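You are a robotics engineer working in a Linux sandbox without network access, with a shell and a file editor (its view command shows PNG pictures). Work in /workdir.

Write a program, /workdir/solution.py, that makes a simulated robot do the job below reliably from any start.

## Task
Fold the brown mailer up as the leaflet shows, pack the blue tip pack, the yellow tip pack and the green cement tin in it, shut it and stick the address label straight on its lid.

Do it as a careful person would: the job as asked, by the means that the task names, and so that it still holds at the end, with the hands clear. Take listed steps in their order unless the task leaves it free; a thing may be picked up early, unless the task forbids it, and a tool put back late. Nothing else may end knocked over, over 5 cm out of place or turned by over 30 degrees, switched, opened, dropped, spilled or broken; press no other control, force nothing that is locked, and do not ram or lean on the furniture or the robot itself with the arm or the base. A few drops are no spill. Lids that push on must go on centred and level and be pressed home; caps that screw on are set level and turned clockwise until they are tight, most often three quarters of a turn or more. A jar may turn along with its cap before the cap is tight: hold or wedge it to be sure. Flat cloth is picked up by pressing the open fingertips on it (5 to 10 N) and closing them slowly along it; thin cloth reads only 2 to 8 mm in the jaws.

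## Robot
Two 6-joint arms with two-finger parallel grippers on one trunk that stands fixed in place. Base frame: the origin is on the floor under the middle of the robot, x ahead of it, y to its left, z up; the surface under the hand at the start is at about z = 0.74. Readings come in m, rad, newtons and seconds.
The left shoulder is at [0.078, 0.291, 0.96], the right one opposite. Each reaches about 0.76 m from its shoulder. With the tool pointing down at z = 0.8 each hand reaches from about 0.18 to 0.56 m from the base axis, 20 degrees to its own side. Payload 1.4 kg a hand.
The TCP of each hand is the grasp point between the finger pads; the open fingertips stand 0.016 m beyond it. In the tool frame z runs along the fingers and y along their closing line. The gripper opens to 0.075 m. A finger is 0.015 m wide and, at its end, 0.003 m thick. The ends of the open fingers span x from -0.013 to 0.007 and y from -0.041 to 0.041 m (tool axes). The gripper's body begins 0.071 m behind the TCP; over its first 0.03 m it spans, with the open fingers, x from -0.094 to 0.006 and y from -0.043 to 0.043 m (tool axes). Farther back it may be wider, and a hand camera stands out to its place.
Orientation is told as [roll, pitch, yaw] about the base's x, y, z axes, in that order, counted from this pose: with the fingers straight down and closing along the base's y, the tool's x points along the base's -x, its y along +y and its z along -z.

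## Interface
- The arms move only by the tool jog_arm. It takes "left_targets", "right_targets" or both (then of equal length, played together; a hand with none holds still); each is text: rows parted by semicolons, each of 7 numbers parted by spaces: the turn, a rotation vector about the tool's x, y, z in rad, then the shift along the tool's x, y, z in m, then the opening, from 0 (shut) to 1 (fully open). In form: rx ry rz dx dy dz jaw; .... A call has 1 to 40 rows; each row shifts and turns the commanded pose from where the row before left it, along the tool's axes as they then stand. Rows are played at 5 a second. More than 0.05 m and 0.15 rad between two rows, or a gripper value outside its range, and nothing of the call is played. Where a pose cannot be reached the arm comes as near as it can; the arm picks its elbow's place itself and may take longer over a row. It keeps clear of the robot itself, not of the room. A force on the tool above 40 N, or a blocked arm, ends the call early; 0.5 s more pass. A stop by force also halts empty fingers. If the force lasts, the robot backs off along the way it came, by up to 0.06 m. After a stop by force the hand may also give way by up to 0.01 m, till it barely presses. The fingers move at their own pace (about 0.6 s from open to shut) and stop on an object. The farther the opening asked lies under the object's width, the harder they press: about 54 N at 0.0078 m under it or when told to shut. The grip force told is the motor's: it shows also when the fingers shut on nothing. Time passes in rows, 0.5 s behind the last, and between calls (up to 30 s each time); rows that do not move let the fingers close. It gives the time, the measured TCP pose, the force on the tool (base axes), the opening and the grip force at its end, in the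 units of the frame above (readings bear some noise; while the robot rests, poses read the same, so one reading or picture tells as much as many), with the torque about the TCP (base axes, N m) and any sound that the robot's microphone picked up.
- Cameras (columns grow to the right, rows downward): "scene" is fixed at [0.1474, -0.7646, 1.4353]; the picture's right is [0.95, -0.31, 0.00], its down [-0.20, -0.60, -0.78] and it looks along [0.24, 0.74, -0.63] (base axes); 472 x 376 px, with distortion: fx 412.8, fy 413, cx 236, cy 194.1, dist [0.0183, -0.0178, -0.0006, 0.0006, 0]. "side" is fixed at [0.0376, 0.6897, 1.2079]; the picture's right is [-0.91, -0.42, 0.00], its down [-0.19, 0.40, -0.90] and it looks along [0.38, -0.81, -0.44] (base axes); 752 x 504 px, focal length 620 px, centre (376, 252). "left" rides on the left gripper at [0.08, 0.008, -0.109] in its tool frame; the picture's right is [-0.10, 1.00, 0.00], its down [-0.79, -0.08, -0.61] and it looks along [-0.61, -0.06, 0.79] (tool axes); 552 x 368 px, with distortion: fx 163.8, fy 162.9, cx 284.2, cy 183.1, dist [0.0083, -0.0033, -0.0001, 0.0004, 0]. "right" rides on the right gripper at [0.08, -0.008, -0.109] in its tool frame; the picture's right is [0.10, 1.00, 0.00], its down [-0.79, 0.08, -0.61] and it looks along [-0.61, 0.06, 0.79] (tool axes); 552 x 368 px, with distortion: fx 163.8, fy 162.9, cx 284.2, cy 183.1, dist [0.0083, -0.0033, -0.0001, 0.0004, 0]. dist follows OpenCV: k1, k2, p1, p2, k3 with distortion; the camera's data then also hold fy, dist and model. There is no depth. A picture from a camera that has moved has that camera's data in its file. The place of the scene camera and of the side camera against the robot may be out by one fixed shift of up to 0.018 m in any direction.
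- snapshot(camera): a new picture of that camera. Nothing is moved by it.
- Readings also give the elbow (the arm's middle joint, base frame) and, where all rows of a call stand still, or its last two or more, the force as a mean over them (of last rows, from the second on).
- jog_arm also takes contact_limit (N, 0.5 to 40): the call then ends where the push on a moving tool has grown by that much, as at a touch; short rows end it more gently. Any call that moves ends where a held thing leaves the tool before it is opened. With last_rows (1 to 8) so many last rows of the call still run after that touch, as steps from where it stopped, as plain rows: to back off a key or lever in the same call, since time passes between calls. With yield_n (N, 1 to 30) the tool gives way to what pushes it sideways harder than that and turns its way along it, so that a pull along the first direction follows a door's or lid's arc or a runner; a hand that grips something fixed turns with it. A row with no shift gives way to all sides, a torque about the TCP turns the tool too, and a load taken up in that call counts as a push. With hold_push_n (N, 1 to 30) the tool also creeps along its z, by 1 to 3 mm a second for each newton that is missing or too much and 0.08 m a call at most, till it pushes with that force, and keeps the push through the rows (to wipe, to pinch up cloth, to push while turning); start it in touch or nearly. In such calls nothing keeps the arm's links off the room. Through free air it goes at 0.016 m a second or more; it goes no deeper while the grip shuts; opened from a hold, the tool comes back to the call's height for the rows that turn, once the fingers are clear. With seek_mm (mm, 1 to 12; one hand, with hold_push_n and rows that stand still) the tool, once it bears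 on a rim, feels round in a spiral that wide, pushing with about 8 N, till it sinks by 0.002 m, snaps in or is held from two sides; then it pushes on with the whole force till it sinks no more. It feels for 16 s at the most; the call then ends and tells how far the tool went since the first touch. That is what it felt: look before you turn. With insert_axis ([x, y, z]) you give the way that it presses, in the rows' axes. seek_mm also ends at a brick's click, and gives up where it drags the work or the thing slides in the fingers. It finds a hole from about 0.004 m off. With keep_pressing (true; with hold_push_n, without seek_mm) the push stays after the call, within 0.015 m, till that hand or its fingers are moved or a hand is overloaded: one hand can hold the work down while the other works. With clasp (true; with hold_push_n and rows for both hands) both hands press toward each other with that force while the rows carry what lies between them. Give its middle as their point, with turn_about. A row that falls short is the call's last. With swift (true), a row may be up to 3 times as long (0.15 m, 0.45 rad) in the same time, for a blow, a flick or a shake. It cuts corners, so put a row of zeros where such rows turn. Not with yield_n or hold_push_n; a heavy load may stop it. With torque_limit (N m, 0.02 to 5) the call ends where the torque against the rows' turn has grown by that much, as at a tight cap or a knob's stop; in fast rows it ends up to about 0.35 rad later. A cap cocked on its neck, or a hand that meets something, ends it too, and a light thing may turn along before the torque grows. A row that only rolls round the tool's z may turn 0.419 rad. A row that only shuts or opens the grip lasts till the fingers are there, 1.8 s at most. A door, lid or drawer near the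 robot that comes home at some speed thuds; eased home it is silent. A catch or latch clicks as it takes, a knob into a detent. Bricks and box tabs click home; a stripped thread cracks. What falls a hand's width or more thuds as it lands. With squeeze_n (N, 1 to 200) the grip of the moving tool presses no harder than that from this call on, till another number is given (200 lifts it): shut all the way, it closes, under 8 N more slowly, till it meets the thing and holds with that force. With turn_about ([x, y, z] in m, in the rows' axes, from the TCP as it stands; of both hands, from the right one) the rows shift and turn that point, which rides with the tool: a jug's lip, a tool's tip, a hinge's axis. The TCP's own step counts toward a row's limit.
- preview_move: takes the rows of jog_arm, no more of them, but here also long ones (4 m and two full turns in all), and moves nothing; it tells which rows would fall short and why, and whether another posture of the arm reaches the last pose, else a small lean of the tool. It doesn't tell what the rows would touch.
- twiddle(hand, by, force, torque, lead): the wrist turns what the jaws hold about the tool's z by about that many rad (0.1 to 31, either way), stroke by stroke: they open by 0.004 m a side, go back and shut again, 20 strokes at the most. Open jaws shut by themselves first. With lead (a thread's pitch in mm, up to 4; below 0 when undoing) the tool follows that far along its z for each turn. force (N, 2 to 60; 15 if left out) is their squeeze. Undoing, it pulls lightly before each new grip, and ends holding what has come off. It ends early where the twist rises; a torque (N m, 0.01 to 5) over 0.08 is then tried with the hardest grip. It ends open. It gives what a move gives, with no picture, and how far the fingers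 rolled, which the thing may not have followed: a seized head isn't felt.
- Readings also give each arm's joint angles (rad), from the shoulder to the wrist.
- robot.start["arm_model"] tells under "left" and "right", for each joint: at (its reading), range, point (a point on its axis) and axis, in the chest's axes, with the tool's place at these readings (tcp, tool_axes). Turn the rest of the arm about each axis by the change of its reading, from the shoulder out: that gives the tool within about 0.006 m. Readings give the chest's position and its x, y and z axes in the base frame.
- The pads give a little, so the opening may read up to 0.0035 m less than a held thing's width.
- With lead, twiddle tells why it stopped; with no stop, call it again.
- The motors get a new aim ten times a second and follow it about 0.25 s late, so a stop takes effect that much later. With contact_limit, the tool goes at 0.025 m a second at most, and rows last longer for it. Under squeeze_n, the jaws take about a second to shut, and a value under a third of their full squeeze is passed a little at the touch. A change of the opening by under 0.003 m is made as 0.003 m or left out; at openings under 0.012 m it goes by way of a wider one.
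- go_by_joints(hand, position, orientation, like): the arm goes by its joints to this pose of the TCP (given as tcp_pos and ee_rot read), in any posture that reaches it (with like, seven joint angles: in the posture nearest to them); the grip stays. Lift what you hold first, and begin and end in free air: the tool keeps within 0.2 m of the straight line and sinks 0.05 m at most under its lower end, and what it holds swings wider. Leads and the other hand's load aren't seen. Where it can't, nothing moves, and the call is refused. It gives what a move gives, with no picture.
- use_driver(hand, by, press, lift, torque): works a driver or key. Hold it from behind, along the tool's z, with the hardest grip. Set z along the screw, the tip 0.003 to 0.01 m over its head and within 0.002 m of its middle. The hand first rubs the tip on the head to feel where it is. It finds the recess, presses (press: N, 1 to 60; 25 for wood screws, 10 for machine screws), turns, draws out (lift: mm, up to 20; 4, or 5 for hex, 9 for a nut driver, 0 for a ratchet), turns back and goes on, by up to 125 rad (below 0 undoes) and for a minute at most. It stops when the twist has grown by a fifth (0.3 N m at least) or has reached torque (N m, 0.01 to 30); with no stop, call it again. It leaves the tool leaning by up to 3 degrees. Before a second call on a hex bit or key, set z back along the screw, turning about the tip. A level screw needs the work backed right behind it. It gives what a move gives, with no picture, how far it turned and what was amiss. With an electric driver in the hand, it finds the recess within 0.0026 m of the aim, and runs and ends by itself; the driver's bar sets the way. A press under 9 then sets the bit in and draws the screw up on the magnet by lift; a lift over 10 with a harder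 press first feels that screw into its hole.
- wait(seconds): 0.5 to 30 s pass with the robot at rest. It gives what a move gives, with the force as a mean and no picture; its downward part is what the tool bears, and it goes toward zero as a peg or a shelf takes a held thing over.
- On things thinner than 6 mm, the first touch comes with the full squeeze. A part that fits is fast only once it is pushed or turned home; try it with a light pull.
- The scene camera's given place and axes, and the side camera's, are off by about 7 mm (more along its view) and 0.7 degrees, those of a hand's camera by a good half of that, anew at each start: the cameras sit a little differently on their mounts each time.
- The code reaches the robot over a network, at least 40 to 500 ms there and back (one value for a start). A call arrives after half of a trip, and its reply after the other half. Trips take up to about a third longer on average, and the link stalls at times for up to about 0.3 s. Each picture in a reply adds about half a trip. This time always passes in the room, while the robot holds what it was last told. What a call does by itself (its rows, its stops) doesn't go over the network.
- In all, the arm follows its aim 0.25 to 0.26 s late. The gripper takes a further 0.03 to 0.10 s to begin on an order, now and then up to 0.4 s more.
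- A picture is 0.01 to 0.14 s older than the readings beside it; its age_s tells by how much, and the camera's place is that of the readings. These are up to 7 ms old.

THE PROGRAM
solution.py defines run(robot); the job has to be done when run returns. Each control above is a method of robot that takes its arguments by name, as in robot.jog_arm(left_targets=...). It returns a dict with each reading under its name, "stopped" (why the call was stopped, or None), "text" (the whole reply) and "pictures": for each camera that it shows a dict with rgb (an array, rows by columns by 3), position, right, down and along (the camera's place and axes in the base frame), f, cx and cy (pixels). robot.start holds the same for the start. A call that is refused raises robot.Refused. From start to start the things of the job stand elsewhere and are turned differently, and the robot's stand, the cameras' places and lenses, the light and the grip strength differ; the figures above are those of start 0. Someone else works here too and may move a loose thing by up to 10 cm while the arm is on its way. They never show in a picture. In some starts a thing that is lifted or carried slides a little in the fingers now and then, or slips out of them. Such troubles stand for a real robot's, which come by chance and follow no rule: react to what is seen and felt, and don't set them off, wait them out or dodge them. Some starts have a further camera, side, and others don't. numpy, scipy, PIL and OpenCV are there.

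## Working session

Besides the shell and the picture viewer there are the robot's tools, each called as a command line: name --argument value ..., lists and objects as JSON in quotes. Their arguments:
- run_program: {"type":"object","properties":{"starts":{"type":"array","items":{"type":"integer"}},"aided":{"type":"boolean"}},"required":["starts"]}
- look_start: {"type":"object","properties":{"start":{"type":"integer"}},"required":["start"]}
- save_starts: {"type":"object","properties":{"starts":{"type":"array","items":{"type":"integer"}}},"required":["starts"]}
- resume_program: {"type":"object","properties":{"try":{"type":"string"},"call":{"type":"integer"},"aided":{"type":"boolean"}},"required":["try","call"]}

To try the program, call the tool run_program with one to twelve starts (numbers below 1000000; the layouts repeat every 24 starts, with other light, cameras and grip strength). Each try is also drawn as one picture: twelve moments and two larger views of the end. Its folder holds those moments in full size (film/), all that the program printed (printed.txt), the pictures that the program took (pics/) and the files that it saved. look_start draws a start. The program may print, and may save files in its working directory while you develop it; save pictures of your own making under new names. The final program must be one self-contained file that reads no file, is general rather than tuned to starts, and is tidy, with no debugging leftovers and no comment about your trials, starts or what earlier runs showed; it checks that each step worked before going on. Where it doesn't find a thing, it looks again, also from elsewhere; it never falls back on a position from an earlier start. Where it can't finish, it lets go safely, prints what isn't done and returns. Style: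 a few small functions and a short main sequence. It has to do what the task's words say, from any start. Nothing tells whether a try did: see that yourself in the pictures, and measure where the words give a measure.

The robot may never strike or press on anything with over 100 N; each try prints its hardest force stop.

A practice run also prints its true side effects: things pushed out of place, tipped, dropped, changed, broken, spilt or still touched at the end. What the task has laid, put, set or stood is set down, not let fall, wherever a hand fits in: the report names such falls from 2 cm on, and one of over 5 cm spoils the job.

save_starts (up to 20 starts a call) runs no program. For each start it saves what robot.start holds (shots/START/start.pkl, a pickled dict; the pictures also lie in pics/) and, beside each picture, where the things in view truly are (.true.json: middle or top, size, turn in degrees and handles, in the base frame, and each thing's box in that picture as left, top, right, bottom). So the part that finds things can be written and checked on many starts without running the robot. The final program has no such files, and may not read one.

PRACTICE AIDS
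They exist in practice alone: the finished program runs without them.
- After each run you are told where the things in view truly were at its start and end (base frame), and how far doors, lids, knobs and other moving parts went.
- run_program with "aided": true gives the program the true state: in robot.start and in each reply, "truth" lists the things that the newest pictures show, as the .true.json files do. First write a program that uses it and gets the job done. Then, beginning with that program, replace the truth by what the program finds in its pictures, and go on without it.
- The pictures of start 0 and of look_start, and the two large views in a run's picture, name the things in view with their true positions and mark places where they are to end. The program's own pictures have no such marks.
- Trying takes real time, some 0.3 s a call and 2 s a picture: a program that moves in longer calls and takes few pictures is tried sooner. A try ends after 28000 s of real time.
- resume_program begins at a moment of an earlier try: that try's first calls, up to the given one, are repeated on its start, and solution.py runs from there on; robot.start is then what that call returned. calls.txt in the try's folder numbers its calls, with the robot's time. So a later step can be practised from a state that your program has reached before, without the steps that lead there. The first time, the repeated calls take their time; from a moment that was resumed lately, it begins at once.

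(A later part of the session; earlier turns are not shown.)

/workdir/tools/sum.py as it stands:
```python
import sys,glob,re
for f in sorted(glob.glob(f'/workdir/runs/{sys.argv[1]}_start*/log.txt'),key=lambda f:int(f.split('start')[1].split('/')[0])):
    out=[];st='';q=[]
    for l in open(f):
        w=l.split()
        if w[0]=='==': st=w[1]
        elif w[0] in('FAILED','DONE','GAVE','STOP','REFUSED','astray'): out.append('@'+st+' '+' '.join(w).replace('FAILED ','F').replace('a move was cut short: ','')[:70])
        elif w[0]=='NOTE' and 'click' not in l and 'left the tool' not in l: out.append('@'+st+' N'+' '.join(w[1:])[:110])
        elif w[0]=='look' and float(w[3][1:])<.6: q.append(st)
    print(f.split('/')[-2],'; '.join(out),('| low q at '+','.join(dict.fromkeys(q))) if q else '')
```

```bash
cd /workdir; cat src/j_shut.py src/k_label.py
```

```text
# ---------------------------------------------------------------- shutting

class Shutter(Packer):
    def hold_tuck(self, hand):
        """Pinches the tuck flap from the side and presses the mailer down by it. Gives the aims that turn the flap, and how far."""
        def at(slant, a):
            aim = pinch_on('tuck', (s * .057, .272), -s * U, -s, s * slant, {**self.angles, 'tuck': a})
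            return aim.on(TIP - .018 * aim.R.T @ crease('tuck', self.angles, a)[2]).but(force=V * a / 60 - 8 * Z)
        s, start = SIDES[hand], self.angles['tuck']
        beside, ways = s * .05 * U, list(product(range(20, 71, 10), (84, 76, 68) if hand == 'right' else [start]))
        options = [(abs(slant - 45) / 300 - end / 25, [at(slant, start).by(beside)] + [at(slant, a) for a in np.linspace(start, end, 4)])
                   for slant, end in ways]
        slant, end = ways[self.pick(hand, options, [{'tuck': a} for a in (start, *np.linspace(start, ways[0][1], 4))], ['tuck'])]
        self.pinch(hand, at(slant, start), way=beside)
        self.move(**{hand: at(slant, start)})
        return [at(slant, a) for a in steps(start, end, 8)], end

    def bend_wing(self, hand, angle=165):
        """Sweeps a wing forward and over, so that it stays square to the lid."""
        def at(pad, a):
            return pad(a, np.interp(a, [0, 60], [60, 38]), .015)
        name = hand + ' wing'
        start, (out, up) = self.angles[name], crease(name, self.angles, 0)[2:]
        pads, marks = pads_along(name, self.angles, [(0, SIDES[hand] * -.008)]), np.linspace(start, angle, 6)
        at = partial(at, pads[self.pick(hand, [(cost, [at(pad, a) for a in marks]) for cost, pad in pads],
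                                        [{name: a} for a in marks], [name, 'lid'])][1])
        behind = at(start).by(-crease(name, self.angles)[3] * .008)
        self.approach(hand, behind.by(out * .045))
        self.move(**{hand: [behind, at(start)]}, step=.012)
        self.follow(hand, at, steps(start, angle, 22), 12)
        self.trace('over', hand)
        self.move(**{hand: [at(a) for a in steps(angle, 85, 10)] + [at(85).by(out * .008 + up * .04)]})
        self.check(name, 86, 70)

    def bend_right_wing(self):
        self.home = MIDWAY
        self.settle(.01)
        self.park('right')
        self.look('left', 'scene', spans={'lid': (-5, 20)})
        self.hold_tuck('left')
        self.bend_wing('right')
        self.let_go('left')

    def turn_tuck(self):
        """The right hand holds the tuck flap while the left wing is bent, then turns it forward and keeps it so."""
        way, angle = self.hold_tuck('right')
        if self.angles['left wing'] < 70:
            self.bend_wing('left')
        self.move(right=way)
        self.trace('turned', 'right')
        self.angles['lid'] += 3
        self.check('tuck', angle - 3, 56, lid=(-5, 25))

    def corner(self, lid, tuck):
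        """Where the near fingertip bears on the tuck flap, the lid's front corner, and where the far tip bears on the lid."""
        crest, _, way, inside = crease('tuck', {**self.angles, 'lid': lid}, tuck)
        along, under = crease('lid', self.angles, lid)[2:]
        return crest + way * .035 - inside * CARD / 2, crest - under * CARD / 2, crest - along * .027 - under * CARD / 2

    def forked(self, u, swing, lid, tuck, play=.008):
        """The near fingertip on the tuck flap, and the far finger behind the lid."""
        near, *behind = self.corner(lid, tuck)
        R = turn(U, max(lid, 22)) @ turn(V, swing) @ axes(-Z, U * np.sign(u))
        far = np.sign(R[1, 1])
        span = ((behind - near) @ R[:, 1] * far).max() + play
        return Aim(near + u * U, R, span, -Z * np.interp(tuck, [50, 100], [0, 5]), finger=-far)

    def shut_lid(self):
        """Shuts the lid, or presses it home if its flap is already tucked in, and sees that it stays so."""
        self.settle()
        self.park('right')
        if self.angles['lid'] < 60:
            self.tuck_in()
        else:
            stands = self.stands('left', [(0, (-.045, -.02))], height=LID)
            self.touch_down('left', stands[self.pick('left', stands, [{'lid': 90}], ['lid'])][1][0].but(force=-15 * Z), push=3)
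        self.leave('left')
        self.locked.pop('lid', None)
        self.angles.update(lid=90, tuck=89)
        self.look('left', *self.fixed, spans={'lid': (30, 80)})
        if self.angles['lid'] < 82:
            raise Failed('the lid has not stayed shut')
        self.locked.update(dict.fromkeys(flap('lid'), 90))
        self.angles.update(self.locked)

    def tuck_in(self):
        """Folds the tuck flap in between two fingers, and swings the lid down until the flap is behind the front wall."""
        if self.angles['tuck'] < 56:
            self.turn_tuck()
        lid, tuck = self.angles['lid'], self.angles['tuck']
        leant, held = max(lid, 4), max(lid, 22)
        marks = [(lid, tuck), (leant, 90), (leant, 120), (held, 140, 0), (68, 140, 0)]
        ways = list(product((-.02, -.04, -.055), (0, -12, -24, -36)))
        options = [(abs(swing) / 200, [self.forked(u, swing, *m) for m in marks]) for u, swing in ways]
        aside = self.aim('right').by(U * .15 * self.goal['right'].force.any())
        way = ways[self.pick('left', options, [{'lid': m[0], 'tuck': m[1]} for m in marks], ['lid', 'tuck'], aside)]
        at = partial(self.forked, *way)
        self.approach('left', at(lid, tuck, .014).by(turn(U, lid) @ [0, .004, .03]))
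        self.move(left=[at(lid, tuck, .014).by(Z * .006, force=NONE), at(lid, tuck, .012).but(force=-2 * Z)], step=.008)
        self.trace('landed', 'left')
        if self.goal['right'].force.any():
            self.let_go('right', .014, .08)
            self.park('right')
        self.follow('left', partial(at, leant), steps(tuck, 120, 22))
        self.move(left=[at(max(lid, 12), 130, .004), at(held, 140, 0)], step=.01, squeeze=200)
        self.angles.update(lid=held, tuck=140)
        self.trace('sandwich', 'left')
        hinge, grip = crease('lid', self.angles)[0], self.felt('left')
        self.move(left=[grip.turned(hinge, U, a - held).but(force=-Z * np.interp(a, [26, 45], [6, 3])) for a in steps(held, 68, 6)], step=.01)
        self.trace('swung', 'left')
        self.press_lid(way[0], turn(U, -22) @ at(0, 0).R)

    def press_lid(self, u, upright):
        """Lets the tuck flap spring against the front wall, and pushes the lid home with the far finger."""
        def at(lid, tilt, jaw, force=4):
            return Aim(self.corner(lid, 0)[2] + u * U, turn(U, tilt) @ upright, jaw, -force * Z, finger=np.sign(upright[1, 1]))

        def easing(tuck):
            near, _, far = self.corner(68, tuck)
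            return at(68, deg(np.arctan2((far - near)[2], (far - near)[1])), norm(far - near) if tuck > 120 else .036)
        self.move(left=[easing(a) for a in (138, 125, 110)] + [at(68, 14, .038)], step=.01)
        self.trace('upright', 'left')
        self.move(left=at(68, 14, .07))
        self.trace('opened', 'left')
        self.move(left=[at(a, 14, .07, 5) for a in steps(68, 90, 4)], step=.004)
        self.move(left=[at(90, 14, .07, 15)] * 2, push=3)
        self.trace('closed', 'left')


# ---------------------------------------------------------------- the label

BITE, LIP, DROOP, LABEL_AT = .012, .03, rad(11), .02
LAYING = {1: np.array([.41, 0, -92]), -1: np.array([.425, 0, -48])}


def slanting(yaw, pitch, flip):
    """Tool axes with one finger above the other, pointing ahead and down; flip tells the camera's side."""
    return turn(Z, yaw) @ turn(U, -pitch) @ axes(V, U * flip)


def laid(flip, pitch, slope, slip=NONE):
    """The pinch when the label's far edge is in its place on the lid and its body slopes up from there."""
    def rise(a):
        return Z * np.sin(rad(a)) - V * np.cos(rad(a))
    length = SIZES[LABEL][1]
    far = [LABEL_AT, length / 2 + .0015 - slope / 8000, LID + .0005]
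    return Aim(far + (length - LIP) * rise(slope) + (LIP - BITE) * rise(pitch), slanting(0, pitch, flip) @ turn(V, -slip[2]),
               point=TIP + [slip[0], 0, slip[1]])


def hanging(hand, slip=NONE):
    """The corners of the label's lip and drooping body in a hand. It has slipped along the tool's x and z, and is spun in the jaws."""
    R = hand.R @ turn(V, slip[2])
    fold_ = hand.tcp + hand.R @ (TIP + [slip[0], 0, slip[1]]) + R[:, 2] * (LIP - BITE)
    way = R[:, 2] * np.cos(DROOP) - R[:, 1] * np.sign(R[2, 1]) * np.sin(DROOP)
    return np.array([[fold_ + R[:, 0] * side * SIZES[LABEL][0] / 2 + end for side in (-1, 1) for end in (NONE, far)]
                     for far in (-R[:, 2] * LIP, way * (SIZES[LABEL][1] - LIP))])


class Labeller(Shutter):
    def lifting(self, flip, pitch, lift):
        """The lower finger under the label's free end, which it has lifted by an angle."""
        centre, yaw = self.place_of(LABEL)
        R, way = slanting(yaw, pitch, flip), turn(Z, yaw) @ V
        edge = centre - way * (SIZES[LABEL][1] / 2 - LIP + LIP * np.cos(rad(lift))) + Z * LIP * np.sin(rad(lift))
        wide = np.clip((BITE * np.sin(rad(pitch)) + .012) / np.cos(rad(pitch)), .028, OPEN)
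        return Aim(edge, R, np.interp(lift, [0, pitch - 12], [wide, .013]), point=TIP - BITE * Z, finger=-np.sign(R[:, 1] @ (Z + way)))

    def below(self, flip, pitch, back=0.):
        aim = self.lifting(flip, pitch, 0)
        return aim.by(-Z * np.interp(pitch, [25, 80], [.008, .003]) - back * np.cos(rad(pitch)) ** .5 * unit(aim.R[:, 2] * [1, 1, 0]))

    def best_lift(self, flips):
        """The side for the camera and the pitch with which the hand gets at the label best."""
        ways = list(product(flips, range(25, 85, 5)))
        options = [(pitch / 100 + (flip < 0) * .15, [self.below(flip, pitch, .025), self.below(flip, pitch),
                                                     self.lifting(flip, pitch, pitch - 12)]) for flip, pitch in ways]
        best = self.rank('right', options, [{}], [LABEL, 'feeder'])[0]
        self.trace('pair', best, best)
        self.trace('lift', *ways[best.index])
        return ways[best.index]

    def present_lid(self):
        """Turns the mailer so that the hand can lay the label on it the way it has to take it."""
        self.park(*HANDS)
        self.locate(LABEL)
        self.flip = self.best_lift(LAYING)[0]
        self.home = LAYING[self.flip]
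        self.settle()

    def take_label(self):
        """Lifts the label's free end with the lower finger, pinches it and peels the label off."""
        self.park(*HANDS)
        self.locate(LABEL)
        way = flip, pitch = self.best_lift([self.flip])
        self.approach('right', self.below(*way, .025).by(Z * .04), look=False)
        self.sight('right', LABEL)
        self.move(right=[self.below(*way, .025), self.below(*way)], step=.01, squeeze=200)
        self.move(right=[self.lifting(*way, a) for a in steps(0, pitch - 12, 3.5)], step=.004)
        self.trace('snap', 'lifted')
        held = self.aim('right').on(TIP).but(jaw=0)
        self.move(right=[held] * 4, squeeze=20)
        self.trace('snap', 'held')
        self.loads['right'] = Load(self.goal['right'], -1, .003)
        self.move(right=held.by(unit(held.R[:, 2] * [1, 1, 0]) * .024 + Z * .1), step=.008)
        self.trace('snap', 'up')
        self.label_taken([self.view('right')])
        corners = (hanging(held)[1] - held.tcp) @ held.R
        self.arms['right'].load = np.c_[np.linspace(*np.linspace(corners[:2], corners[2:], 4).swapaxes(0, 1), 4).reshape(-1, 3), np.full(16, .004)]

    def label_taken(self, views):
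        if self.spot(LABEL, views, .01):
            self.unload('right')
            raise Failed('the label has stayed on the feeder')

    def label_slip(self):
        """Looks how the label hangs in the hand."""
        (R, t), hand, arm = self.pose, self.felt('right').moved(*self.pose), self.arms['right']
        corners = (hanging(hand)[1] - t) @ R
        normal = unit(np.cross(corners[1] - corners[0], corners[2] - corners[0]))
        self.watch('left', corners.mean(0), normal * np.sign(normal[2]))
        load, arm.load = arm.load, arm.load[:0]
        views, arm.load = [self.view(name) for name in ('left', *self.fixed)], load
        self.label_taken(views)
        seeds = [matched(LABEL, views, partial(hanging, hand), [0, -.004, spin], [1, 1, 600], .005) for spin in (-12, 0, 12)]
        slip = max(seeds, key=lambda found: found[1])[0]
        for width in .0025, .0015:
            slip, score = matched(LABEL, views, partial(hanging, hand), slip, [1, 1, 600], width)
        self.trace('slip', slip * [1e3, 1e3, 1], score)
        return slip

    def stick_label(self):
        """Lays the label on the lid, pins it there with the other hand and draws the fingers off it."""
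        if not self.carries('right'):
            self.take_label()
        self.look('left', *self.fixed)
        spots = [(aside * 4, (LABEL_AT - aside, v)) for aside, v in product((0, .015), (.032, .044))]
        pitches, stands = (22, 26, 30, 35, 40, 45), self.stands('left', spots, height=LID)
        pins = [(cost, [aim.but(force=-14 * Z)] * 2 + [aim.by(Z * .07 - U * .12, force=NONE)]) for cost, (aim,) in stands]
        ways = [partial(laid, self.flip, pitch) for pitch in pitches]
        options = [(pitch / 100, [at(0), at(0).by(-V * .04), at(40)]) for pitch, at in zip(pitches, ways)]
        choice, pin = self.pair(self.rank('right', options, [{}], ['lid', 'front', 'tuck']), self.rank('left', pins, [{}], ['lid'], keep=100))
        self.approach('right', ways[choice](40).by(Z * .03))
        at = partial(ways[choice], slip=self.label_slip())
        self.approach('left', pins[pin][1][2])
        self.unload('right')
        with suppress(Failed):
            self.move(right=[at(a) for a in steps(40, -1, 5)], step=.005)
            self.trace('snap', 'laid')
            self.touch_down('left', pins[pin][1][0], look=False)
            free = at(-1).on(TIP, -np.sign(at(0).R[2, 1])).but(jaw=.012)
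            self.move(right=[free, free, free.by(-V * .045)], step=.004)
            self.trace('snap', 'free')
            self.move(right=free.by(-V * .045 + Z * .05))
        self.back_off()

    def press_label(self):
        """Presses the label on, row by row, with both fingertips well within the lid."""
        R = leaning(25, -25 if self.flip > 0 else -45)
        rows = [Aim([LABEL_AT, v * (.044 - .02 * abs(R[1, 1])), LID], R, .04, -7 * Z, HEEL) for v in np.linspace(1.1, -1, 7)]
        self.approach('left', rows[0].by(Z * .03))
        self.move(left=[aim for row in rows for aim in (row.by(Z * .004, force=NONE), row.but(force=NONE), row, row,
                                                        row.by(Z * .007, force=NONE))], push=4)
        self.move(left=self.aim('left').by(Z * .04))

    def check_label(self):
        """Looks at the lid from above, and sees that the label is on it and straight."""
        def outline(place):
            return [Block(Z * LID, 0, SIZES[LABEL]).moved(*place).corners() @ R.T + t]
        self.watch('left', np.array([LABEL_AT, 0, LID]), Z)
        self.look('left', *self.fixed)
        views, (R, t), place = [self.view('left')], self.pose, [LABEL_AT, 0, 0]
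        for width in .006, .003, .0015:
            place, score = matched(LABEL, views, outline, place, [1, 1, 1000], width)
        self.trace('label', np.round(place * [1e3, 1e3, 1], 1), score)
        if score < 100 or abs(place[2]) > 6:
            raise Failed('the label is not straight on the lid')
```

```bash
cd /workdir; python3 tools/sum.py 131 | cut -c1-260; grep -n "== 18" runs/131_start84/log.txt; awk '/== 18/{f=1} f' runs/131_start84/log.txt | cut -c1-230 | head -90
```

```text
131_start78 @12 F321 the walls are not held upright; @12 F344 the walls are not held upright; @12 F367 the walls are not held upright; @12 F390 the walls are not held upright; @12 GAVE UP 
131_start79 @11 F290 the green cement tin has moved; @11 astray 303 r [95 76 80] d[0 -2 -1] F[0 -1 1] w30.0; @12 astray 313 l [-97 85 79] d[-1 -1 1] F[0 0 1] w29.2 | [402 -7 741] -90 ; @23 DONE 1118.0 
131_start80 @1 astray 29 r [-66 18 140] d[1 -1 0] F[1 0 1] w75.0; @4 F124 the right hand missed its grip; @4 F159 the right hand missed its grip; @12 astray 394 l [-96 83 81] d[-1 -3 2] F[0 -1 1] w30.2 | [397 -13 741] -9; @12 astray 405 r [98 57 97] d[2 -3 0] 
131_start81 @4 astray 81 l [-30 -17 49] d[0 -2 1] F[-1 -1 1] w29.4; @12 astray 313 r [98 58 96] d[2 -3 -1] F[0 0 1] w30.1 | [407 -45 741] -89 ; @14 F418 the blue tip pack has moved; @14 F434 the blue tip pack has moved; @14 F450 the blue tip pack has moved; @1
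131_start82 @20 astray 574 l [5 32 121] d[0 0 0] F[-1 0 1] w30.1 | [409 -8 741] -88 ti; @20 astray 584 l [-9 47 130] d[1 1 1] F[-1 -1 0] w40.2 | [409 -8 741] -88 ; @23 DONE 963.6 
131_start83 @23 DONE 1100.6 
131_start84 @4 F94 the right hand missed its grip; @4 astray 119 r [127 -140 32] d[1 -3 -1] F[1 4 -5] w30.0; @8 astray 213 r [192 -151 232] d[-3 -4 2] F[1 2 -3] w30.0; @14 F436 the blue tip pack has moved; @18 astray 574 r [102 -35 213] d[-2 -2 1] F[4 -4 2] w1
131_start85 @12 astray 324 r [100 58 97] d[1 -3 1] F[0 -1 1] w30.2 | [403 -15 741] -90; @14 astray 427 r [283 -95 222] d[0 0 -8] F[0 -2 6] w29.6 | [402 -15 741] -; @16 astray 475 l [-202 273 67] d[0 -2 4] F[0 -1 0] w21.1 | [401 -13 741] -; @20 astray 629 l [5 
131_start86 @15 astray 448 l [-320 261 61] d[2 -2 4] F[0 -1 0] w75.0 | [403 -2 741] -8; @16 astray 471 l [-326 369 66] d[3 1 9] F[0 4 -3] w75.0 | [403 -2 741] -89; @16 F486 the left hand cannot reach; @16 N487 left hand out of reach, approached as far as the a
131_start87 @6 F137 the left hand missed its grip; @7 astray 185 r [69 89 48] d[-1 -1 0] F[1 -1 1] w29.6; @12 astray 327 l [-94 88 75] d[-1 -2 -3] F[-1 -1 2] w30.0 | [398 -7 741] -; @16 F501 the left hand missed its grip; @23 astray 694 l [20 14 217] d[13 3 1]
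131_start88 @12 N343 left hand out of reach, approached as far as the arm can: row 17 (row 17: the arm would meet the robot's b; @12 F345 out of reach; @16 astray 475 l [-288 240 41] d[0 -2 -6] F[0 1 0] w55.0 | [404 2 741] -90; @23 DONE 1012.9 
131_start89 @23 DONE 1034.5 
226:== 18 shut_lid call 541 t 939.8
== 18 shut_lid call 541 t 939.8
  pair 10 0 0.18 [119 103 13 164] 0.22 [230 244 22 168] [148]
  look 544 r q0.90 n136 [395 -12] -90.2 err[-1 2] 0.8 
  pinch 545 r [57 61 217] d[0 0 -1] F[0 0 0] w2.1 | [411 -19 741] -91 tilt0 rw91
  pair 11 0 0.43 [93 81 17 253] 0.18 [205 239 -4 173] [74]
  look 549 l q0.87 n141 [396 -15] -90.9 err[0 -1] 0.1 
  follow 165 l [-38 41 135] d[2 -4 -3] F[0 1 0] w30.0 | [410 -19 742] -90 tilt0 lw164 rw91
  over 559 l [-38 41 135] d[2 -4 -3] F[0 1 0] w30.0 | [410 -19 742] -90 tilt0 lw164 rw91
  look 564 lrs q0.96 n356 [396 -16] -90.0 err[1 -2] 0.1 lw89(89)
  turned 565 r [52 42 190] d[-5 -5 1] F[0 3 -8] w2.1 | [407 -22 743] -88 tilt1 lw89 LI3 rw91 TU73
  look 569 lrs q0.91 n326 [394 -18] -87.9 err[2 -1] 0.1 TILT 1 LI1(2) TU73(73)
  pair 8 0 0.49 [82 23 9 275] 0.22 [121 105 -7 119] [59]
  look 571 l q0.87 n141 [392 -17] -88.0 err[0 0] -0.0 
  landed 572 l [-53 24 198] d[2 0 2] F[0 1 -3] w39.0 | [407 -22 742] -88 tilt0 lw89 rw91 TU74
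  astray 574 r [102 -35 213] d[-2 -2 1] F[4 -4 2] w14.1 | [407 -22 741] -88 tilt0 lw89 rw91 TU74
  anchor 576 right [0 0 0] 1.4
  follow 120 l [-54 17 163] d[1 -4 -3] F[0 1 -5] w45.0 | [407 -22 741] -88 tilt0 lw89 LI7 rw91 TU122
  sandwich 582 l [-52 3 144] d[3 -2 0] F[0 1 -6] w24.0 | [407 -22 741] -88 tilt0 lw89 LI21 rw91 TU142
  swung 584 l [-52 -30 80] d[1 0 -4] F[1 1 -2] w24.3 | [407 -22 741] -88 tilt0 lw89 LI70 rw91 TU141
  upright 586 l [-54 -20 99] d[1 -2 -9] F[0 0 -1] w36.3 | [408 -22 741] -88 tilt0 lw89 LI73 rw91 TU103
  opened 588 l [-54 -20 100] d[1 -2 -8] F[0 -1 -2] w70.5 | [401 -22 741] -85 tilt0 lw89 LI71 rw91 TU104
  closed 591 l [-53 -25 73] d[2 0 -4] F[0 0 -13] w70.8 | [401 -22 741] -85 tilt0 lw89 LI91 rw91 TU88
  look 596 lsS q0.98 n391 [387 -19] -85.0 err[1 -1] 0.1 LI91(91) TU89(88)
== 19 present_lid call 596 t 1030.2
  found al 0.91 [557 -381] -115 err [2 -2] -0.2
  pair 0 0 0.31 [57 164 85 127] 0.31 [57 164 85 127] [99]
  lift 1 25
  pair 80 51 0.69 [102 171 4 201] 0.47 [96 170 4 172] [26]
  look 602 l q0.90 n112 [385 -18] -85.2 err[-1 -1] -0.2 
  look 605 r q0.96 n49 [383 -16] -84.9 err[-3 1] 0.2 
  look 613 lrs q0.94 n276 [412 -5] -85.9 err[1 -1] 0.1 
== 20 stick_label call 613 t 1057.8
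  found al 0.92 [557 -381] -115 err [2 -2] -0.2
  pair 0 0 0.31 [57 164 104 127] 0.31 [57 164 104 127] [99]
  lift 1 25
  found al 0.84 [556 -381] -116 err [1 -2] -0.7
  snap 624 lifted r [357 67 82] d[0 -1 0] F[1 1 -1] w12.6 | [571 -384 820] -115 tilt0
  snap 626 held r [364 79 83] d[1 -1 1] F[0 0 0] w0.3 | [572 -385 823] -116 tilt0
  snap 628 up r [377 99 182] d[1 -2 -1] F[0 1 0] w0.3 | [584 -389 893] -116 tilt39
  look 632 lsS q0.99 n373 [412 -6] -85.8 err[2 -2] 0.3 
  pair 4 33 0.71 [7 38 9 264] 0.20 [94 207 5 150] [12]
  look 634 r q0.87 n78 [412 -8] -86.0 err[1 -3] 0.1 
  pair 81 0 0.68 [189 193 100 216] 0.78 [91 105 14 265] [21]
  slip [-2.88 -3.   -0.3 ] 1476.9414
  look 640 l q0.82 n44 [410 -7] -85.5 err[-1 -2] 0.5 
  snap 642 laid r [21 -36 91] d[1 3 4] F[0 -1 0] w0.3 | [436 -32 825] -85 tilt2
  astray 643 l [5 34 122] d[0 2 1] F[1 0 -1] w30.6 | [428 -7 741] -86 tilt0 
  anchor 645 left [-1 1 -3] 1.4
  snap 649 free r [24 -83 83] d[1 -1 -2] F[0 0 0] w12.3 | [431 -32 815] -85 tilt2
  astray 653 l [3 37 133] d[2 2 1] F[-1 -1 1] w40.5 | [429 -8 741] -86 tilt0 
  anchor 655 left [3 -1 -1] 1.5
== 21 press_label call 656 t 1137.3
  look 661 lsS q0.76 n383 [415 -4] -85.6 err[1 0] 0.4 
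== 22 shut_lid call 664 t 1155.0
  pair 1 0 0.33 [92 145 17 180] 0.57 [229 123 186 254] [270]
  look 666 l q0.81 n126 [409 -4] -87.3 err[1 0] 0.7 
  look 671 lsS q0.83 n389 [409 -4] -87.4 err[1 -1] 0.6 LI91(80)
== 23 check_label call 671 t 1163.2
  pair 0 0 0.26 [182 165 79 205] 0.57 [229 123 182 254] [154]
  look 675 lsS q0.80 n376 [409 -4] -87.6 err[1 -1] 0.4 
  label [27.3  3.4  1.1] 2048.4668
DONE 1174.8
```

```bash
cd /workdir; cat src/c_box.py src/e_move.py
```

```text
# ---------------------------------------------------------------- the mailer

TABLE, CARD, LID = .74, .003, .076
ITEMS = BLUE, YELLOW, TIN = 'blue tip pack', 'yellow tip pack', 'green cement tin'
LABEL = 'address label'
SIZES = {BLUE: (.085, .05, .018), YELLOW: (.085, .05, .018), TIN: (.056, .056, .017), LABEL: (.076, .114, 0)}
FEEDER = .12, .118, .075
SIDES = {'left': -1, 'right': 1}


def mirrored(half):
    return half + [(-u, v) for u, v in half[::-1]]


def blank():
    """Every panel of the flat blank: parent, a point of its crease, the way it points, and its outline."""
    ear = [(.095, .062), (.1478, .062), (.1478, .1118), (.1238, .1254), (.095, .1284)]
    wing = [(.087, .1305), (.095, .1305), (.1211, .145), (.137, .1598), (.1515, .1786), (.1515, .2104), (.087, .2333)]
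    panels = {
        'base': (None, (0, .0563), -V, mirrored([(.0982, -.0563), (.0982, .0563)])),
        'front': ('base', (0, -.0563), -V, mirrored([(.095, -.1297), (.095, -.0563)])),
        'back': (None, (0, .0563), V, mirrored([(.095, .0563), (.095, .1298)])),
        'lid': ('back', (0, .1298), V, mirrored([(.087, .1298), (.087, .2388)])),
        'tuck': ('lid', (0, .2388), V, mirrored([(.083, .2388), (.0828, .2885), (.0784, .2978), (.0684, .3065)]))}
    for side, s in SIDES.items():
        for name, parent, hinge, outline in [
                ('front ear', 'front', (.095, -.095), [(u, -v) for u, v in ear[::-1]]),
                ('back ear', 'back', (.095, .095), ear), ('wing', 'lid', (.087, .185), wing),
                ('outer', 'base', (.0982, 0), [(.0982, -.0582), (.1712, -.0582), (.1712, .0582), (.0982, .0582)]),
                ('top', side + ' outer', (.1712, 0), [(.1712, -.056), (.178, -.0541), (.178, .0541), (.1712, .056)]),
                ('inner', side + ' top', (.178, 0), [(.178, -.0541), (.25, -.051), (.25, .051), (.178, .0541)])]:
            panels[f'{side} {name}'] = (parent, (s * hinge[0], hinge[1]), s * U, [(s * u, v) for u, v in outline[::s]])
    return {name: Panel(*spec) for name, spec in panels.items()}


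class Panel:
    def __init__(self, parent, hinge, way, outline):
        self.parent, self.way, self.axis = parent, way, np.cross(way, Z)
        self.hinge = np.array([*hinge, CARD / 2])
        self.outline = np.c_[outline, np.full(len(outline), CARD / 2)]
        self.normals = unit(np.cross(np.roll(self.outline, -1, 0) - self.outline, Z))
        self.length = dot(self.outline - self.hinge, way).max()

    def beside(self, points):
        """How far points of the panel's plane lie outside its outline."""
        return (points @ self.normals.T - dot(self.outline, self.normals)).max(-1)

    def reach(self):
        """From the crease straight on to the edge of the blank."""
        return self.length + sum(p.reach() for p in PANELS.values() if PANELS.get(p.parent) is self and p.way @ self.way > .9)


PANELS = blank()


def fold(angles):
    """Turn and shift that carry each panel from the flat blank to its place, for crease angles in degrees."""
    frames = {}
    for name, panel in PANELS.items():
        R, t = frames.get(panel.parent, (np.eye(3), np.zeros(3)))
        T = turn(panel.axis, angles.get(name, 0))
        frames[name] = R @ T, t + R @ (panel.hinge - T @ panel.hinge)
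    return frames


def crease(name, angles, angle=None):
    """A point and the axis of a panel's crease, the way the panel points, and its inner face's normal."""
    panel = PANELS[name]
    R, t = fold(angles if angle is None else {**angles, name: angle})[name]
    return R @ panel.hinge + t, R @ panel.axis, R @ panel.way, R @ Z


class Block(namedtuple('Block', 'centre yaw size')):
    """An upright box, or a tin if it is as wide as it is long."""

    def gaps(self, points):
        """How far points are outside it."""
        local, half = abs((points - self.centre) @ turn(Z, self.yaw)), np.array(self.size) / 2
        if half[0] == half[1]:
            local[..., 0], local[..., 1] = norm(local[..., :2], axis=-1), 0
        return norm(np.maximum(local - half, 0), axis=-1) + np.minimum((local - half).max(-1), 0)

    def corners(self):
        ring = [turn(Z, a) @ U for a in range(0, 360, 20)] if self.size[0] == self.size[1] else [U + V, V - U, -U - V, U - V]
        return np.array([p + z * Z for p in ring for z in (-1, 1)]) * self.size / 2 @ turn(Z, self.yaw).T + self.centre

    def moved(self, x, y, yaw):
        return self._replace(centre=np.array([x, y, self.centre[2]]), yaw=yaw)


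def feeder_under(label):
    return Block(label.centre + turn(Z, label.yaw) @ V * .026 - Z * FEEDER[2] / 2, label.yaw, FEEDER)


def card_gaps(centres, radii, angles):
    """Distance of spheres, given in the mailer's frame, from each panel that stands off the table."""
    gaps = {}
    for name, (R, t) in fold(angles).items():
        panel, p = PANELS[name], (centres - t) @ R
        if (panel.outline @ R[2] + t[2]).max() > 3 * CARD:
            gaps[name] = np.hypot(np.maximum(panel.beside(p), 0), p[..., 2] - CARD / 2) - radii - CARD / 2
    return gaps


# ---------------------------------------------------------------- moving

NONE = np.zeros(3)
DOWN = np.diag([-1., 1, -1])
HEEL, TOE, PALM = TIP + .006 * U, TIP - .006 * U, np.array([.006, 0, -.057])
OTHER = {'left': 'right', 'right': 'left'}
FINGERS = np.flatnonzero(HAND[:, 2] > -.045)
TIPS = np.flatnonzero(HAND[:, 2] > -.01)
Option = namedtuple('Option', 'index grade cost true told margins')


class Failed(Exception):
    """A step did not work out."""


class Aim:
    """Where a point of a hand is to be in the mailer's frame, and the force it is to exert there.
    With finger -1 or 1, the point rides on that finger."""

    def __init__(self, p, R, jaw=0., force=NONE, point=TIP, finger=0):
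        self.p, self.R, self.jaw, self.force = np.array(p, float), R, jaw, np.array(force, float)
        self.point, self.finger = point, finger

    @property
    def spot(self):
        return self.point + V * self.finger * self.jaw / 2

    @property
    def tcp(self):
        return self.p - self.R @ self.spot

    def but(self, **changes):
        return Aim(**{**vars(self), **changes})

    def by(self, shift, **changes):
        return self.but(p=self.p + shift, **changes)

    def on(self, point, finger=0):
        """The same pose, told by another point of the hand."""
        same = self.but(point=point, finger=finger)
        return same.by(self.tcp - same.tcp)

    def moved(self, R, t):
        return self.but(p=R @ self.p + t, R=R @ self.R, force=R @ self.force)

    def turned(self, point, axis, degrees):
        R = turn(axis, degrees)
        return self.moved(R, point - R @ point)

    def toward(self, end, step, push):
        """Aims on the straight way to another one, at most a step and a change of force apart."""
        start = self.on(end.point, end.finger)
        spin = log(start.R.T @ end.R)
        n = int(max(norm(end.p - start.p) / step, norm(spin) / .1, norm(end.force - start.force) / push,
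                    abs(end.jaw - start.jaw) / .02) - 1e-6) + 1
        return [Aim(start.p + (end.p - start.p) * k, start.R @ exp(spin * k), start.jaw + (end.jaw - start.jaw) * k,
                    start.force + (end.force - start.force) * k, end.point, end.finger) for k in np.arange(1, n + 1) / n]


def stepped(start, way):
    """The poses from a start along a way, each within one row of the one before."""
    poses = [start]
    for p, R, jaw in way:
        p0, R0, _ = poses[-1]
        spin = log(R0.T @ R)
        n = int(max(norm(p - p0) / .048, norm(spin) / .145)) + 1
        poses += [(p0 + (p - p0) * k, R0 @ exp(spin * k), jaw) for k in np.arange(1, n + 1) / n]
    return poses


def row(before, after):
    (p0, R0, _), (p, R, jaw) = before, after
    return ' '.join(f'{x:.6f}' for x in (*log(R0.T @ R), *(p - p0) @ R0, min(jaw / OPEN, 1)))


def graded(margins, ample):
    """A score for margins: the worst one counts most, and none counts beyond what is ample."""
    share = np.minimum(margins / ample, 1)
    return share.min(-1) + .1 * share.mean(-1)


class Mover:
    """Drives the soft arms. It needs arms, pose (the mailer's frame), angles and blocks."""
    AMPLE = np.array([.2, .01, .01, .01, .02])

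    def __init__(self, robot):
        self.robot, self.last, self.clicks = robot, robot.start, 0
        self.command, self.goal, self.wanted, self.loads = {}, {}, {}, {}

    def joints(self, hand):
        return np.array(self.last[hand + '_joint angles'])[JOINTS]

    def measured(self, hand):
        """The tool's pose as it is read, and the opening last asked for."""
        R = Rotation.from_euler('xyz', self.last[hand + '_ee_rot']).as_matrix() @ DOWN
        return np.array(self.last[hand + '_tcp_pos']), R, self.goal[hand].jaw if hand in self.goal else OPEN

    def anchor(self, hand):
        """Tells a hand to be where it is. Rows are relative, and after a stop it is not known just where they start from."""
        with suppress(self.robot.Refused):
            self.robot.go_by_joints(hand=hand, position=self.last[hand + '_tcp_pos'], orientation=self.last[hand + '_ee_rot'],
                                    like=self.last[hand + '_joint angles'])
        self.command[hand], self.wanted[hand] = self.measured(hand), self.joints(hand)

    def resume(self, *hands):
        """Takes the aims up from where the hands are."""
        for hand in hands:
            self.anchor(hand)
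            self.goal[hand] = Aim(*self.arms[hand].true(self.joints(hand))[:2], self.command[hand][2], point=NONE)

    def astray(self, hand):
        """Whether a free hand is not where it is told to be."""
        return abs(self.joints(hand) - self.arms[hand].joints(*self.command[hand][:2])).max() > .025

    def aim(self, hand):
        """The hand's last aim."""
        R, t = self.pose
        return self.goal[hand].moved(R.T, -R.T @ t)

    def felt(self, hand):
        """The last aim as it came true: where the hand has got to and what force it exerts."""
        arm, goal, q = self.arms[hand], self.goal[hand], self.joints(hand)
        give = arm.effort(np.tile(q, (3, 1)), np.eye(3), goal.spot).T / (GAIN * FRICTION)[:, None]
        force = goal.force + np.linalg.lstsq(give, (self.wanted[hand] - q) / FRICTION, rcond=None)[0]
        tcp, R = arm.true(q, arm.effort(q, force, goal.spot))[:2]
        return goal.but(p=tcp + R @ goal.spot, R=R, force=force).moved(self.pose[0].T, -self.pose[0].T @ self.pose[1])

    def solve(self, hand, aims):
        """Readings and joint torques for aims."""
        R, t = self.pose
        tcp, axes_, force, spot = (np.array([getattr(a, k) for a in aims]) for k in ('tcp', 'R', 'force', 'spot'))
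        q, effort = self.arms[hand].readings(tcp @ R.T + t, R @ axes_, force @ R.T, spot)
        return q, effort * bearable(effort)[:, None]

    def holding(self, hand):
        return self.goal[hand].force[2] < -12

    def width(self, hand):
        return self.last[hand + '_width']

    def move(self, step=.02, push=6, squeeze=None, brace=False, **ways):
        """Takes one hand or both along straight lines through their aims.
        With brace, the hand that holds the mailer down pushes back as hard as the other one pushes."""
        paths, plans = {}, {}
        for hand, way in ways.items():
            paths[hand] = aims = [self.aim(hand)]
            for end in way if isinstance(way, list) else [way]:
                aims += aims[-1].toward(end, step, push)
            if brace and self.holding(OTHER[hand]):
                hold = self.aim(OTHER[hand])
                paths[OTHER[hand]] = [hold.but(force=[*-.8 * a.force[:2], hold.force[2]]) for a in aims]
        for hand, aims in paths.items():
            q, effort = self.solve(hand, aims)
            if self.arms[hand].slack(q[1:]).min() < -.3:
                raise Failed(f'the {hand} hand cannot reach')
            rub, commands = np.zeros(6), []
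            for change, command in zip(np.diff(q, axis=0), (q + effort / GAIN)[1:]):
                rub = np.where(abs(change) > 5e-4 if hand in ways else False, np.sign(change) * FRICTION, rub)
                commands.append(command + rub)
            plans[hand] = commands, [a.jaw for a in aims[1:]], q[-1], aims[-1]
        self.play(plans, **{'squeeze_n': squeeze} if squeeze else {})

    def play(self, plans, **limits):
        """Sends joint commands as poses of the tool."""
        ways = {}
        for hand, (commands, jaws, self.wanted[hand], end) in plans.items():
            arm, self.goal[hand] = self.arms[hand], end.moved(*self.pose)
            commands = np.clip(commands, np.maximum(arm.low + .02, [-9, -9, CRANK + .24, -9, -9, -9]), arm.high - .02)
            ways[hand] = list(zip(*arm.chain(commands)[:2], jaws))
        while ways:
            ways = self.send(ways, limits)

    def send(self, ways, limits):
        """Makes one call, and gives what is left of the ways. Card that slides out of the jaws only interrupts them."""
        ways = {hand: stepped(self.command[hand], way) for hand, way in ways.items()}
        count = max(map(len, ways.values()))
        ways = {hand: (way + way[-1:] * count)[:count] for hand, way in ways.items()}
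        self.last = self.robot.jog_arm(**{hand + '_targets': ';'.join(map(row, way, way[1:41])) for hand, way in ways.items()}, **limits)
        self.clicks += self.last['text'].count('click')
        trouble = self.last['stopped'] or ('out of reach' if 'out of reach' in self.last['text'] else '')
        slipped = re.search(r'row (\d+).*left the tool', trouble)
        if slipped and not self.loads:
            told, wanted = self.command, dict(self.wanted)
            self.command = {hand: self.measured(hand) for hand in HANDS}
            for hand in set(HANDS) - set(ways):
                self.send({hand: [told[hand]]}, limits)
            for hand in ways:
                self.anchor(hand)
            self.wanted = wanted
            return {hand: way[int(slipped[1]):] for hand, way in ways.items()}
        if trouble:
            self.resume(*HANDS)
            raise Failed(f'a move was cut short: {trouble}')
        self.command.update({hand: way[:41][-1] for hand, way in ways.items()})
        return {hand: way[41:] for hand, way in ways.items() if count > 41}

    def follow(self, hand, at, marks, limit=10, steer=.5):
        """Tracks the aims at(mark) of a fold, and learns on the way how hard the card resists."""
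        ahead = lambda m: unit(at(m + .5).p - at(m - .5).p)
        along, across = 0, NONE
        for before, mark in zip(marks, marks[1:]):
            self.move(**{hand: [at(m).but(force=at(m).force + along * ahead(m) + across) for m in ((before + mark) / 2, mark)]},
                      brace=True)
            extra = self.felt(hand).force - at(mark).force
            self.trace('step', hand, mark)
            if norm(extra) > limit:
                raise Failed('the card is jammed')
            along = extra @ ahead(mark)
            across = steer * (extra - along * ahead(mark))

    # ---- finding room for the hands

    def margins(self, hand, q, jaws, states, touch=()):
        """For readings [..., step, joint]: the margins to joint ends, table, stand, card and other things."""
        R, t = self.pose
        centres, radii = self.arms[hand].balls(q, jaws)
        local, n = (centres - t) @ R, len(HAND)
        working = np.r_[FINGERS, n + len(LINKS):len(radii)]
        card = np.full(q.shape[:-1], 1.)
        for k, state in enumerate(states):
            step = k if len(states) > 1 else slice(None)
            for name, gaps in card_gaps(local[..., step, :, :], radii, {**self.angles, **state}).items():
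                card[..., step] = np.minimum(card[..., step], np.delete(gaps, working if name in touch else [], -1).min(-1))
        things = np.min([(block.gaps(centres) - radii).min(-1) for name, block in self.blocks().items() if name not in touch], 0)
        return np.stack([self.arms[hand].slack(q), np.delete(centres[..., 2] - radii, TIPS, -1).min(-1) - TABLE,
                         (np.maximum(centres[..., :n, 0] - .17, centres[..., :n, 2] - .85) - radii[:n]).min(-1),
                         card, things], -1)

    def rank(self, hand, options, states, touch=(), keep=12, least=0):
        """The best of some options, each a cost and a list of aims: score, aims, true and commanded spheres."""
        arm, (costs, ways) = self.arms[hand], zip(*options)
        q, effort = (x.reshape(len(ways), -1, 6) for x in self.solve(hand, [a for way in ways for a in way]))
        able = np.flatnonzero(np.minimum(arm.slack(q), arm.slack(q + effort / GAIN) + .1).min(1) > least)
        if not len(able):
            raise Failed(f'the {hand} hand cannot reach')
        jaws = np.array([[a.jaw for a in way] for way in ways])
        steps = np.arange(max(len(states), q.shape[1])) % q.shape[1]
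        margins = self.margins(hand, q[able][:, steps], jaws[able][:, steps], states, touch).min(1)
        grades, costs = graded(margins, self.AMPLE), np.array(costs)[able]
        return [Option(k, grades[i], costs[i], arm.balls(q[k], jaws[k]), arm.balls((q + effort / GAIN)[k], OPEN), margins[i])
                for i in np.argsort(costs - grades)[:keep] for k in [able[i]]]

    def pair(self, first, second):
        """The indices of the two ranked options, one for each hand, that go best together."""
        def score(a, b, gap=1.):
            return min(a.grade, b.grade, 1.1 * (gap - .015) / .025) + .1 * (a.grade + b.grade) - a.cost - b.cost
        best = -np.inf, None, None
        for a, b in sorted(product(first, second), key=lambda both: -score(*both))[:8000]:
            if score(a, b) <= best[0]:
                break
            gap = gap_between(a.told, b.told).min()
            if score(a, b, gap) > best[0]:
                best = max(best, (score(a, b, min(gap, gap_between(a.true, b.true).min())), a, b), key=lambda found: found[0])
        a, b = best[1:]
        self.trace('pair', a, b)
        return a.index, b.index

    def travel(self, hand, aim):
        """Takes a hand through free air to an aim, and sees that it gets there."""
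        for _ in range(2):
            if self.astray(hand):
                self.trace('astray', hand)
                self.resume(hand)
            self.route(hand, aim)
            if not self.astray(hand):
                break

    def route(self, hand, aim):
        """Goes to an aim by the joints and around what is in the way. The hand leans if it cannot reach."""
        arm, other, (R, t) = self.arms[hand], OTHER[hand], self.pose
        across = np.cross(aim.p + (t - arm.foot) @ R, Z)
        aims = [aim.turned(aim.p, across, lean).but(force=NONE) for lean in range(0, 25, 3)]
        ends = self.solve(hand, aims)[0]
        choice = np.minimum(arm.slack(ends), -.02).argmax()
        start, end, aim = self.wanted[hand], ends[choice], aims[choice]
        if arm.slack(end) < -.2:
            raise Failed(f'the {hand} hand cannot reach')
        blocked = [self.arms[other].balls(q, OPEN) for q in (self.joints(other), self.arms[other].joints(*self.command[other][:2]))]
        random, share = np.random.default_rng(0), np.linspace(0, 1, 7)[:, None]
        for count, spread in (1, 0), (40, .3), (150, .6):
            vias = start + (end - start) * np.array([[.3], [.7]]) + spread * np.array([.6, .7, .7, 1, 1, 1]) * (
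                random.normal(size=(count, 1, 6)) + .4 * random.normal(size=(count, 2, 6)))
            nodes = np.concatenate([np.tile(start, (count, 1, 1)), vias, np.tile(end, (count, 1, 1))], 1)
            q = (nodes[:, :-1, None] + np.diff(nodes, axis=1)[:, :, None] * share).reshape(count, -1, 6)
            balls = arm.balls(q, OPEN)
            gap = np.minimum(*(gap_between(balls, b) for b in blocked)) - .01
            low = (balls[0][..., 2] - balls[1]).min(-1) - TABLE
            margins = np.dstack([self.margins(hand, q, aim.jaw, [{}]), gap, low])
            ample = np.array([.1, .03, .02, .03, .04, .03, .035])
            tips = balls[0][..., :1, :]
            need = np.minimum(*(margins[0, k] + .1 * norm(tips - tips[0, k], axis=-1) for k in (0, -1)))
            need = np.minimum(need, ample * [0, 1, 1, 1, 1, 1, 1])
            lack = np.maximum((need - margins) / np.maximum(need, ample / 3), .1).max(1)
            best = (lack.max(1) + .03 * abs(np.diff(nodes, axis=1)).max(2).sum(1)).argmin()
            if lack[best].max() < .2:
                break
        self.trace('travel', hand, count, lack[best], margins[best])
        commands = [q for a, b in zip(nodes[best], nodes[best, 1:]) for q in np.linspace(a, b, int(abs(b - a).max() / .11) + 2)[1:]]
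        jaws = np.where(np.arange(len(commands)) < len(commands) // 3, self.goal[hand].jaw, aim.jaw)
        self.play({hand: (commands, jaws, end, aim)})
```

```bash
cd /workdir; cat mk.sh final.sh st.sh; ls . exp tools | head -150; cat dev/*.py 2>/dev/null | head -5
```

```text
#!/bin/bash
# mk.sh 'develop args' [extra file]  -> dev solution.py
cd /workdir; cat src/[a-z]_*.py tools/dev.py $2 > solution.py; echo "run=develop($1)" >> solution.py; python3 -m py_compile solution.py
#!/bin/bash
# final-form solution.py: sources without the trace lines
cd /workdir; cat src/[a-z]_*.py | grep -v '^ *self\.trace(' > solution.py; python3 -m py_compile solution.py && grep -c '' solution.py; grep -n 'trace' solution.py; python3 -m pyflakes solution.py 2>/dev/null
#!/bin/bash
# st.sh run start stage [lines] : log of one stage
awk -v s=$3 '/^==/{on=($2==s)} on' /workdir/runs/$1_start$2/log.txt | head -n ${4:-40} | cut -c1-190
.:
__pycache__
ck
dry.sh
exp
final.sh
mk.sh
pics
runs
shots
solution.py
src
src_old
st.sh
start0
tools
v

exp:
e1.py
e10.py
e11.py
e12.py
e13.py
e14.py
e15.py
e16.py
e17.py
e18.py
e19.py
e2.py
e20.py
e21.py
e22.py
e23.py
e24.py
e25.py
e26.py
e27.py
e28.py
e29.py
e3.py
e30.py
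e31.py
e32.py
e33.py
e34.py
e4.py
e5.py
e6.py
e7.py
e8.py
e9.py
prim.py
ratchet.py
s.py
x.py
x1.py
y.py

tools:
ang.py
avg.py
ba.py
body.py
cal11.py
cam.py
col.py
crops.py
dev.py
dry.py
ed.py
errm.py
errm2.py
errm3.py
errm4.py
errm5.py
fit1.py
g1.py
g2.py
kin.py
lay2.py
layouts.py
lib0.py
lib1.py
lib2.py
lib3.py
lib4.py
load.py
map.py
mont.py
pk.py
pr.py
pr2.py
pr3.py
pr4.py
rect.py
rv.py
sum.py
t1.py
t2.py
t3.py
t4.py
t5.py
trk.py
vw.py
```

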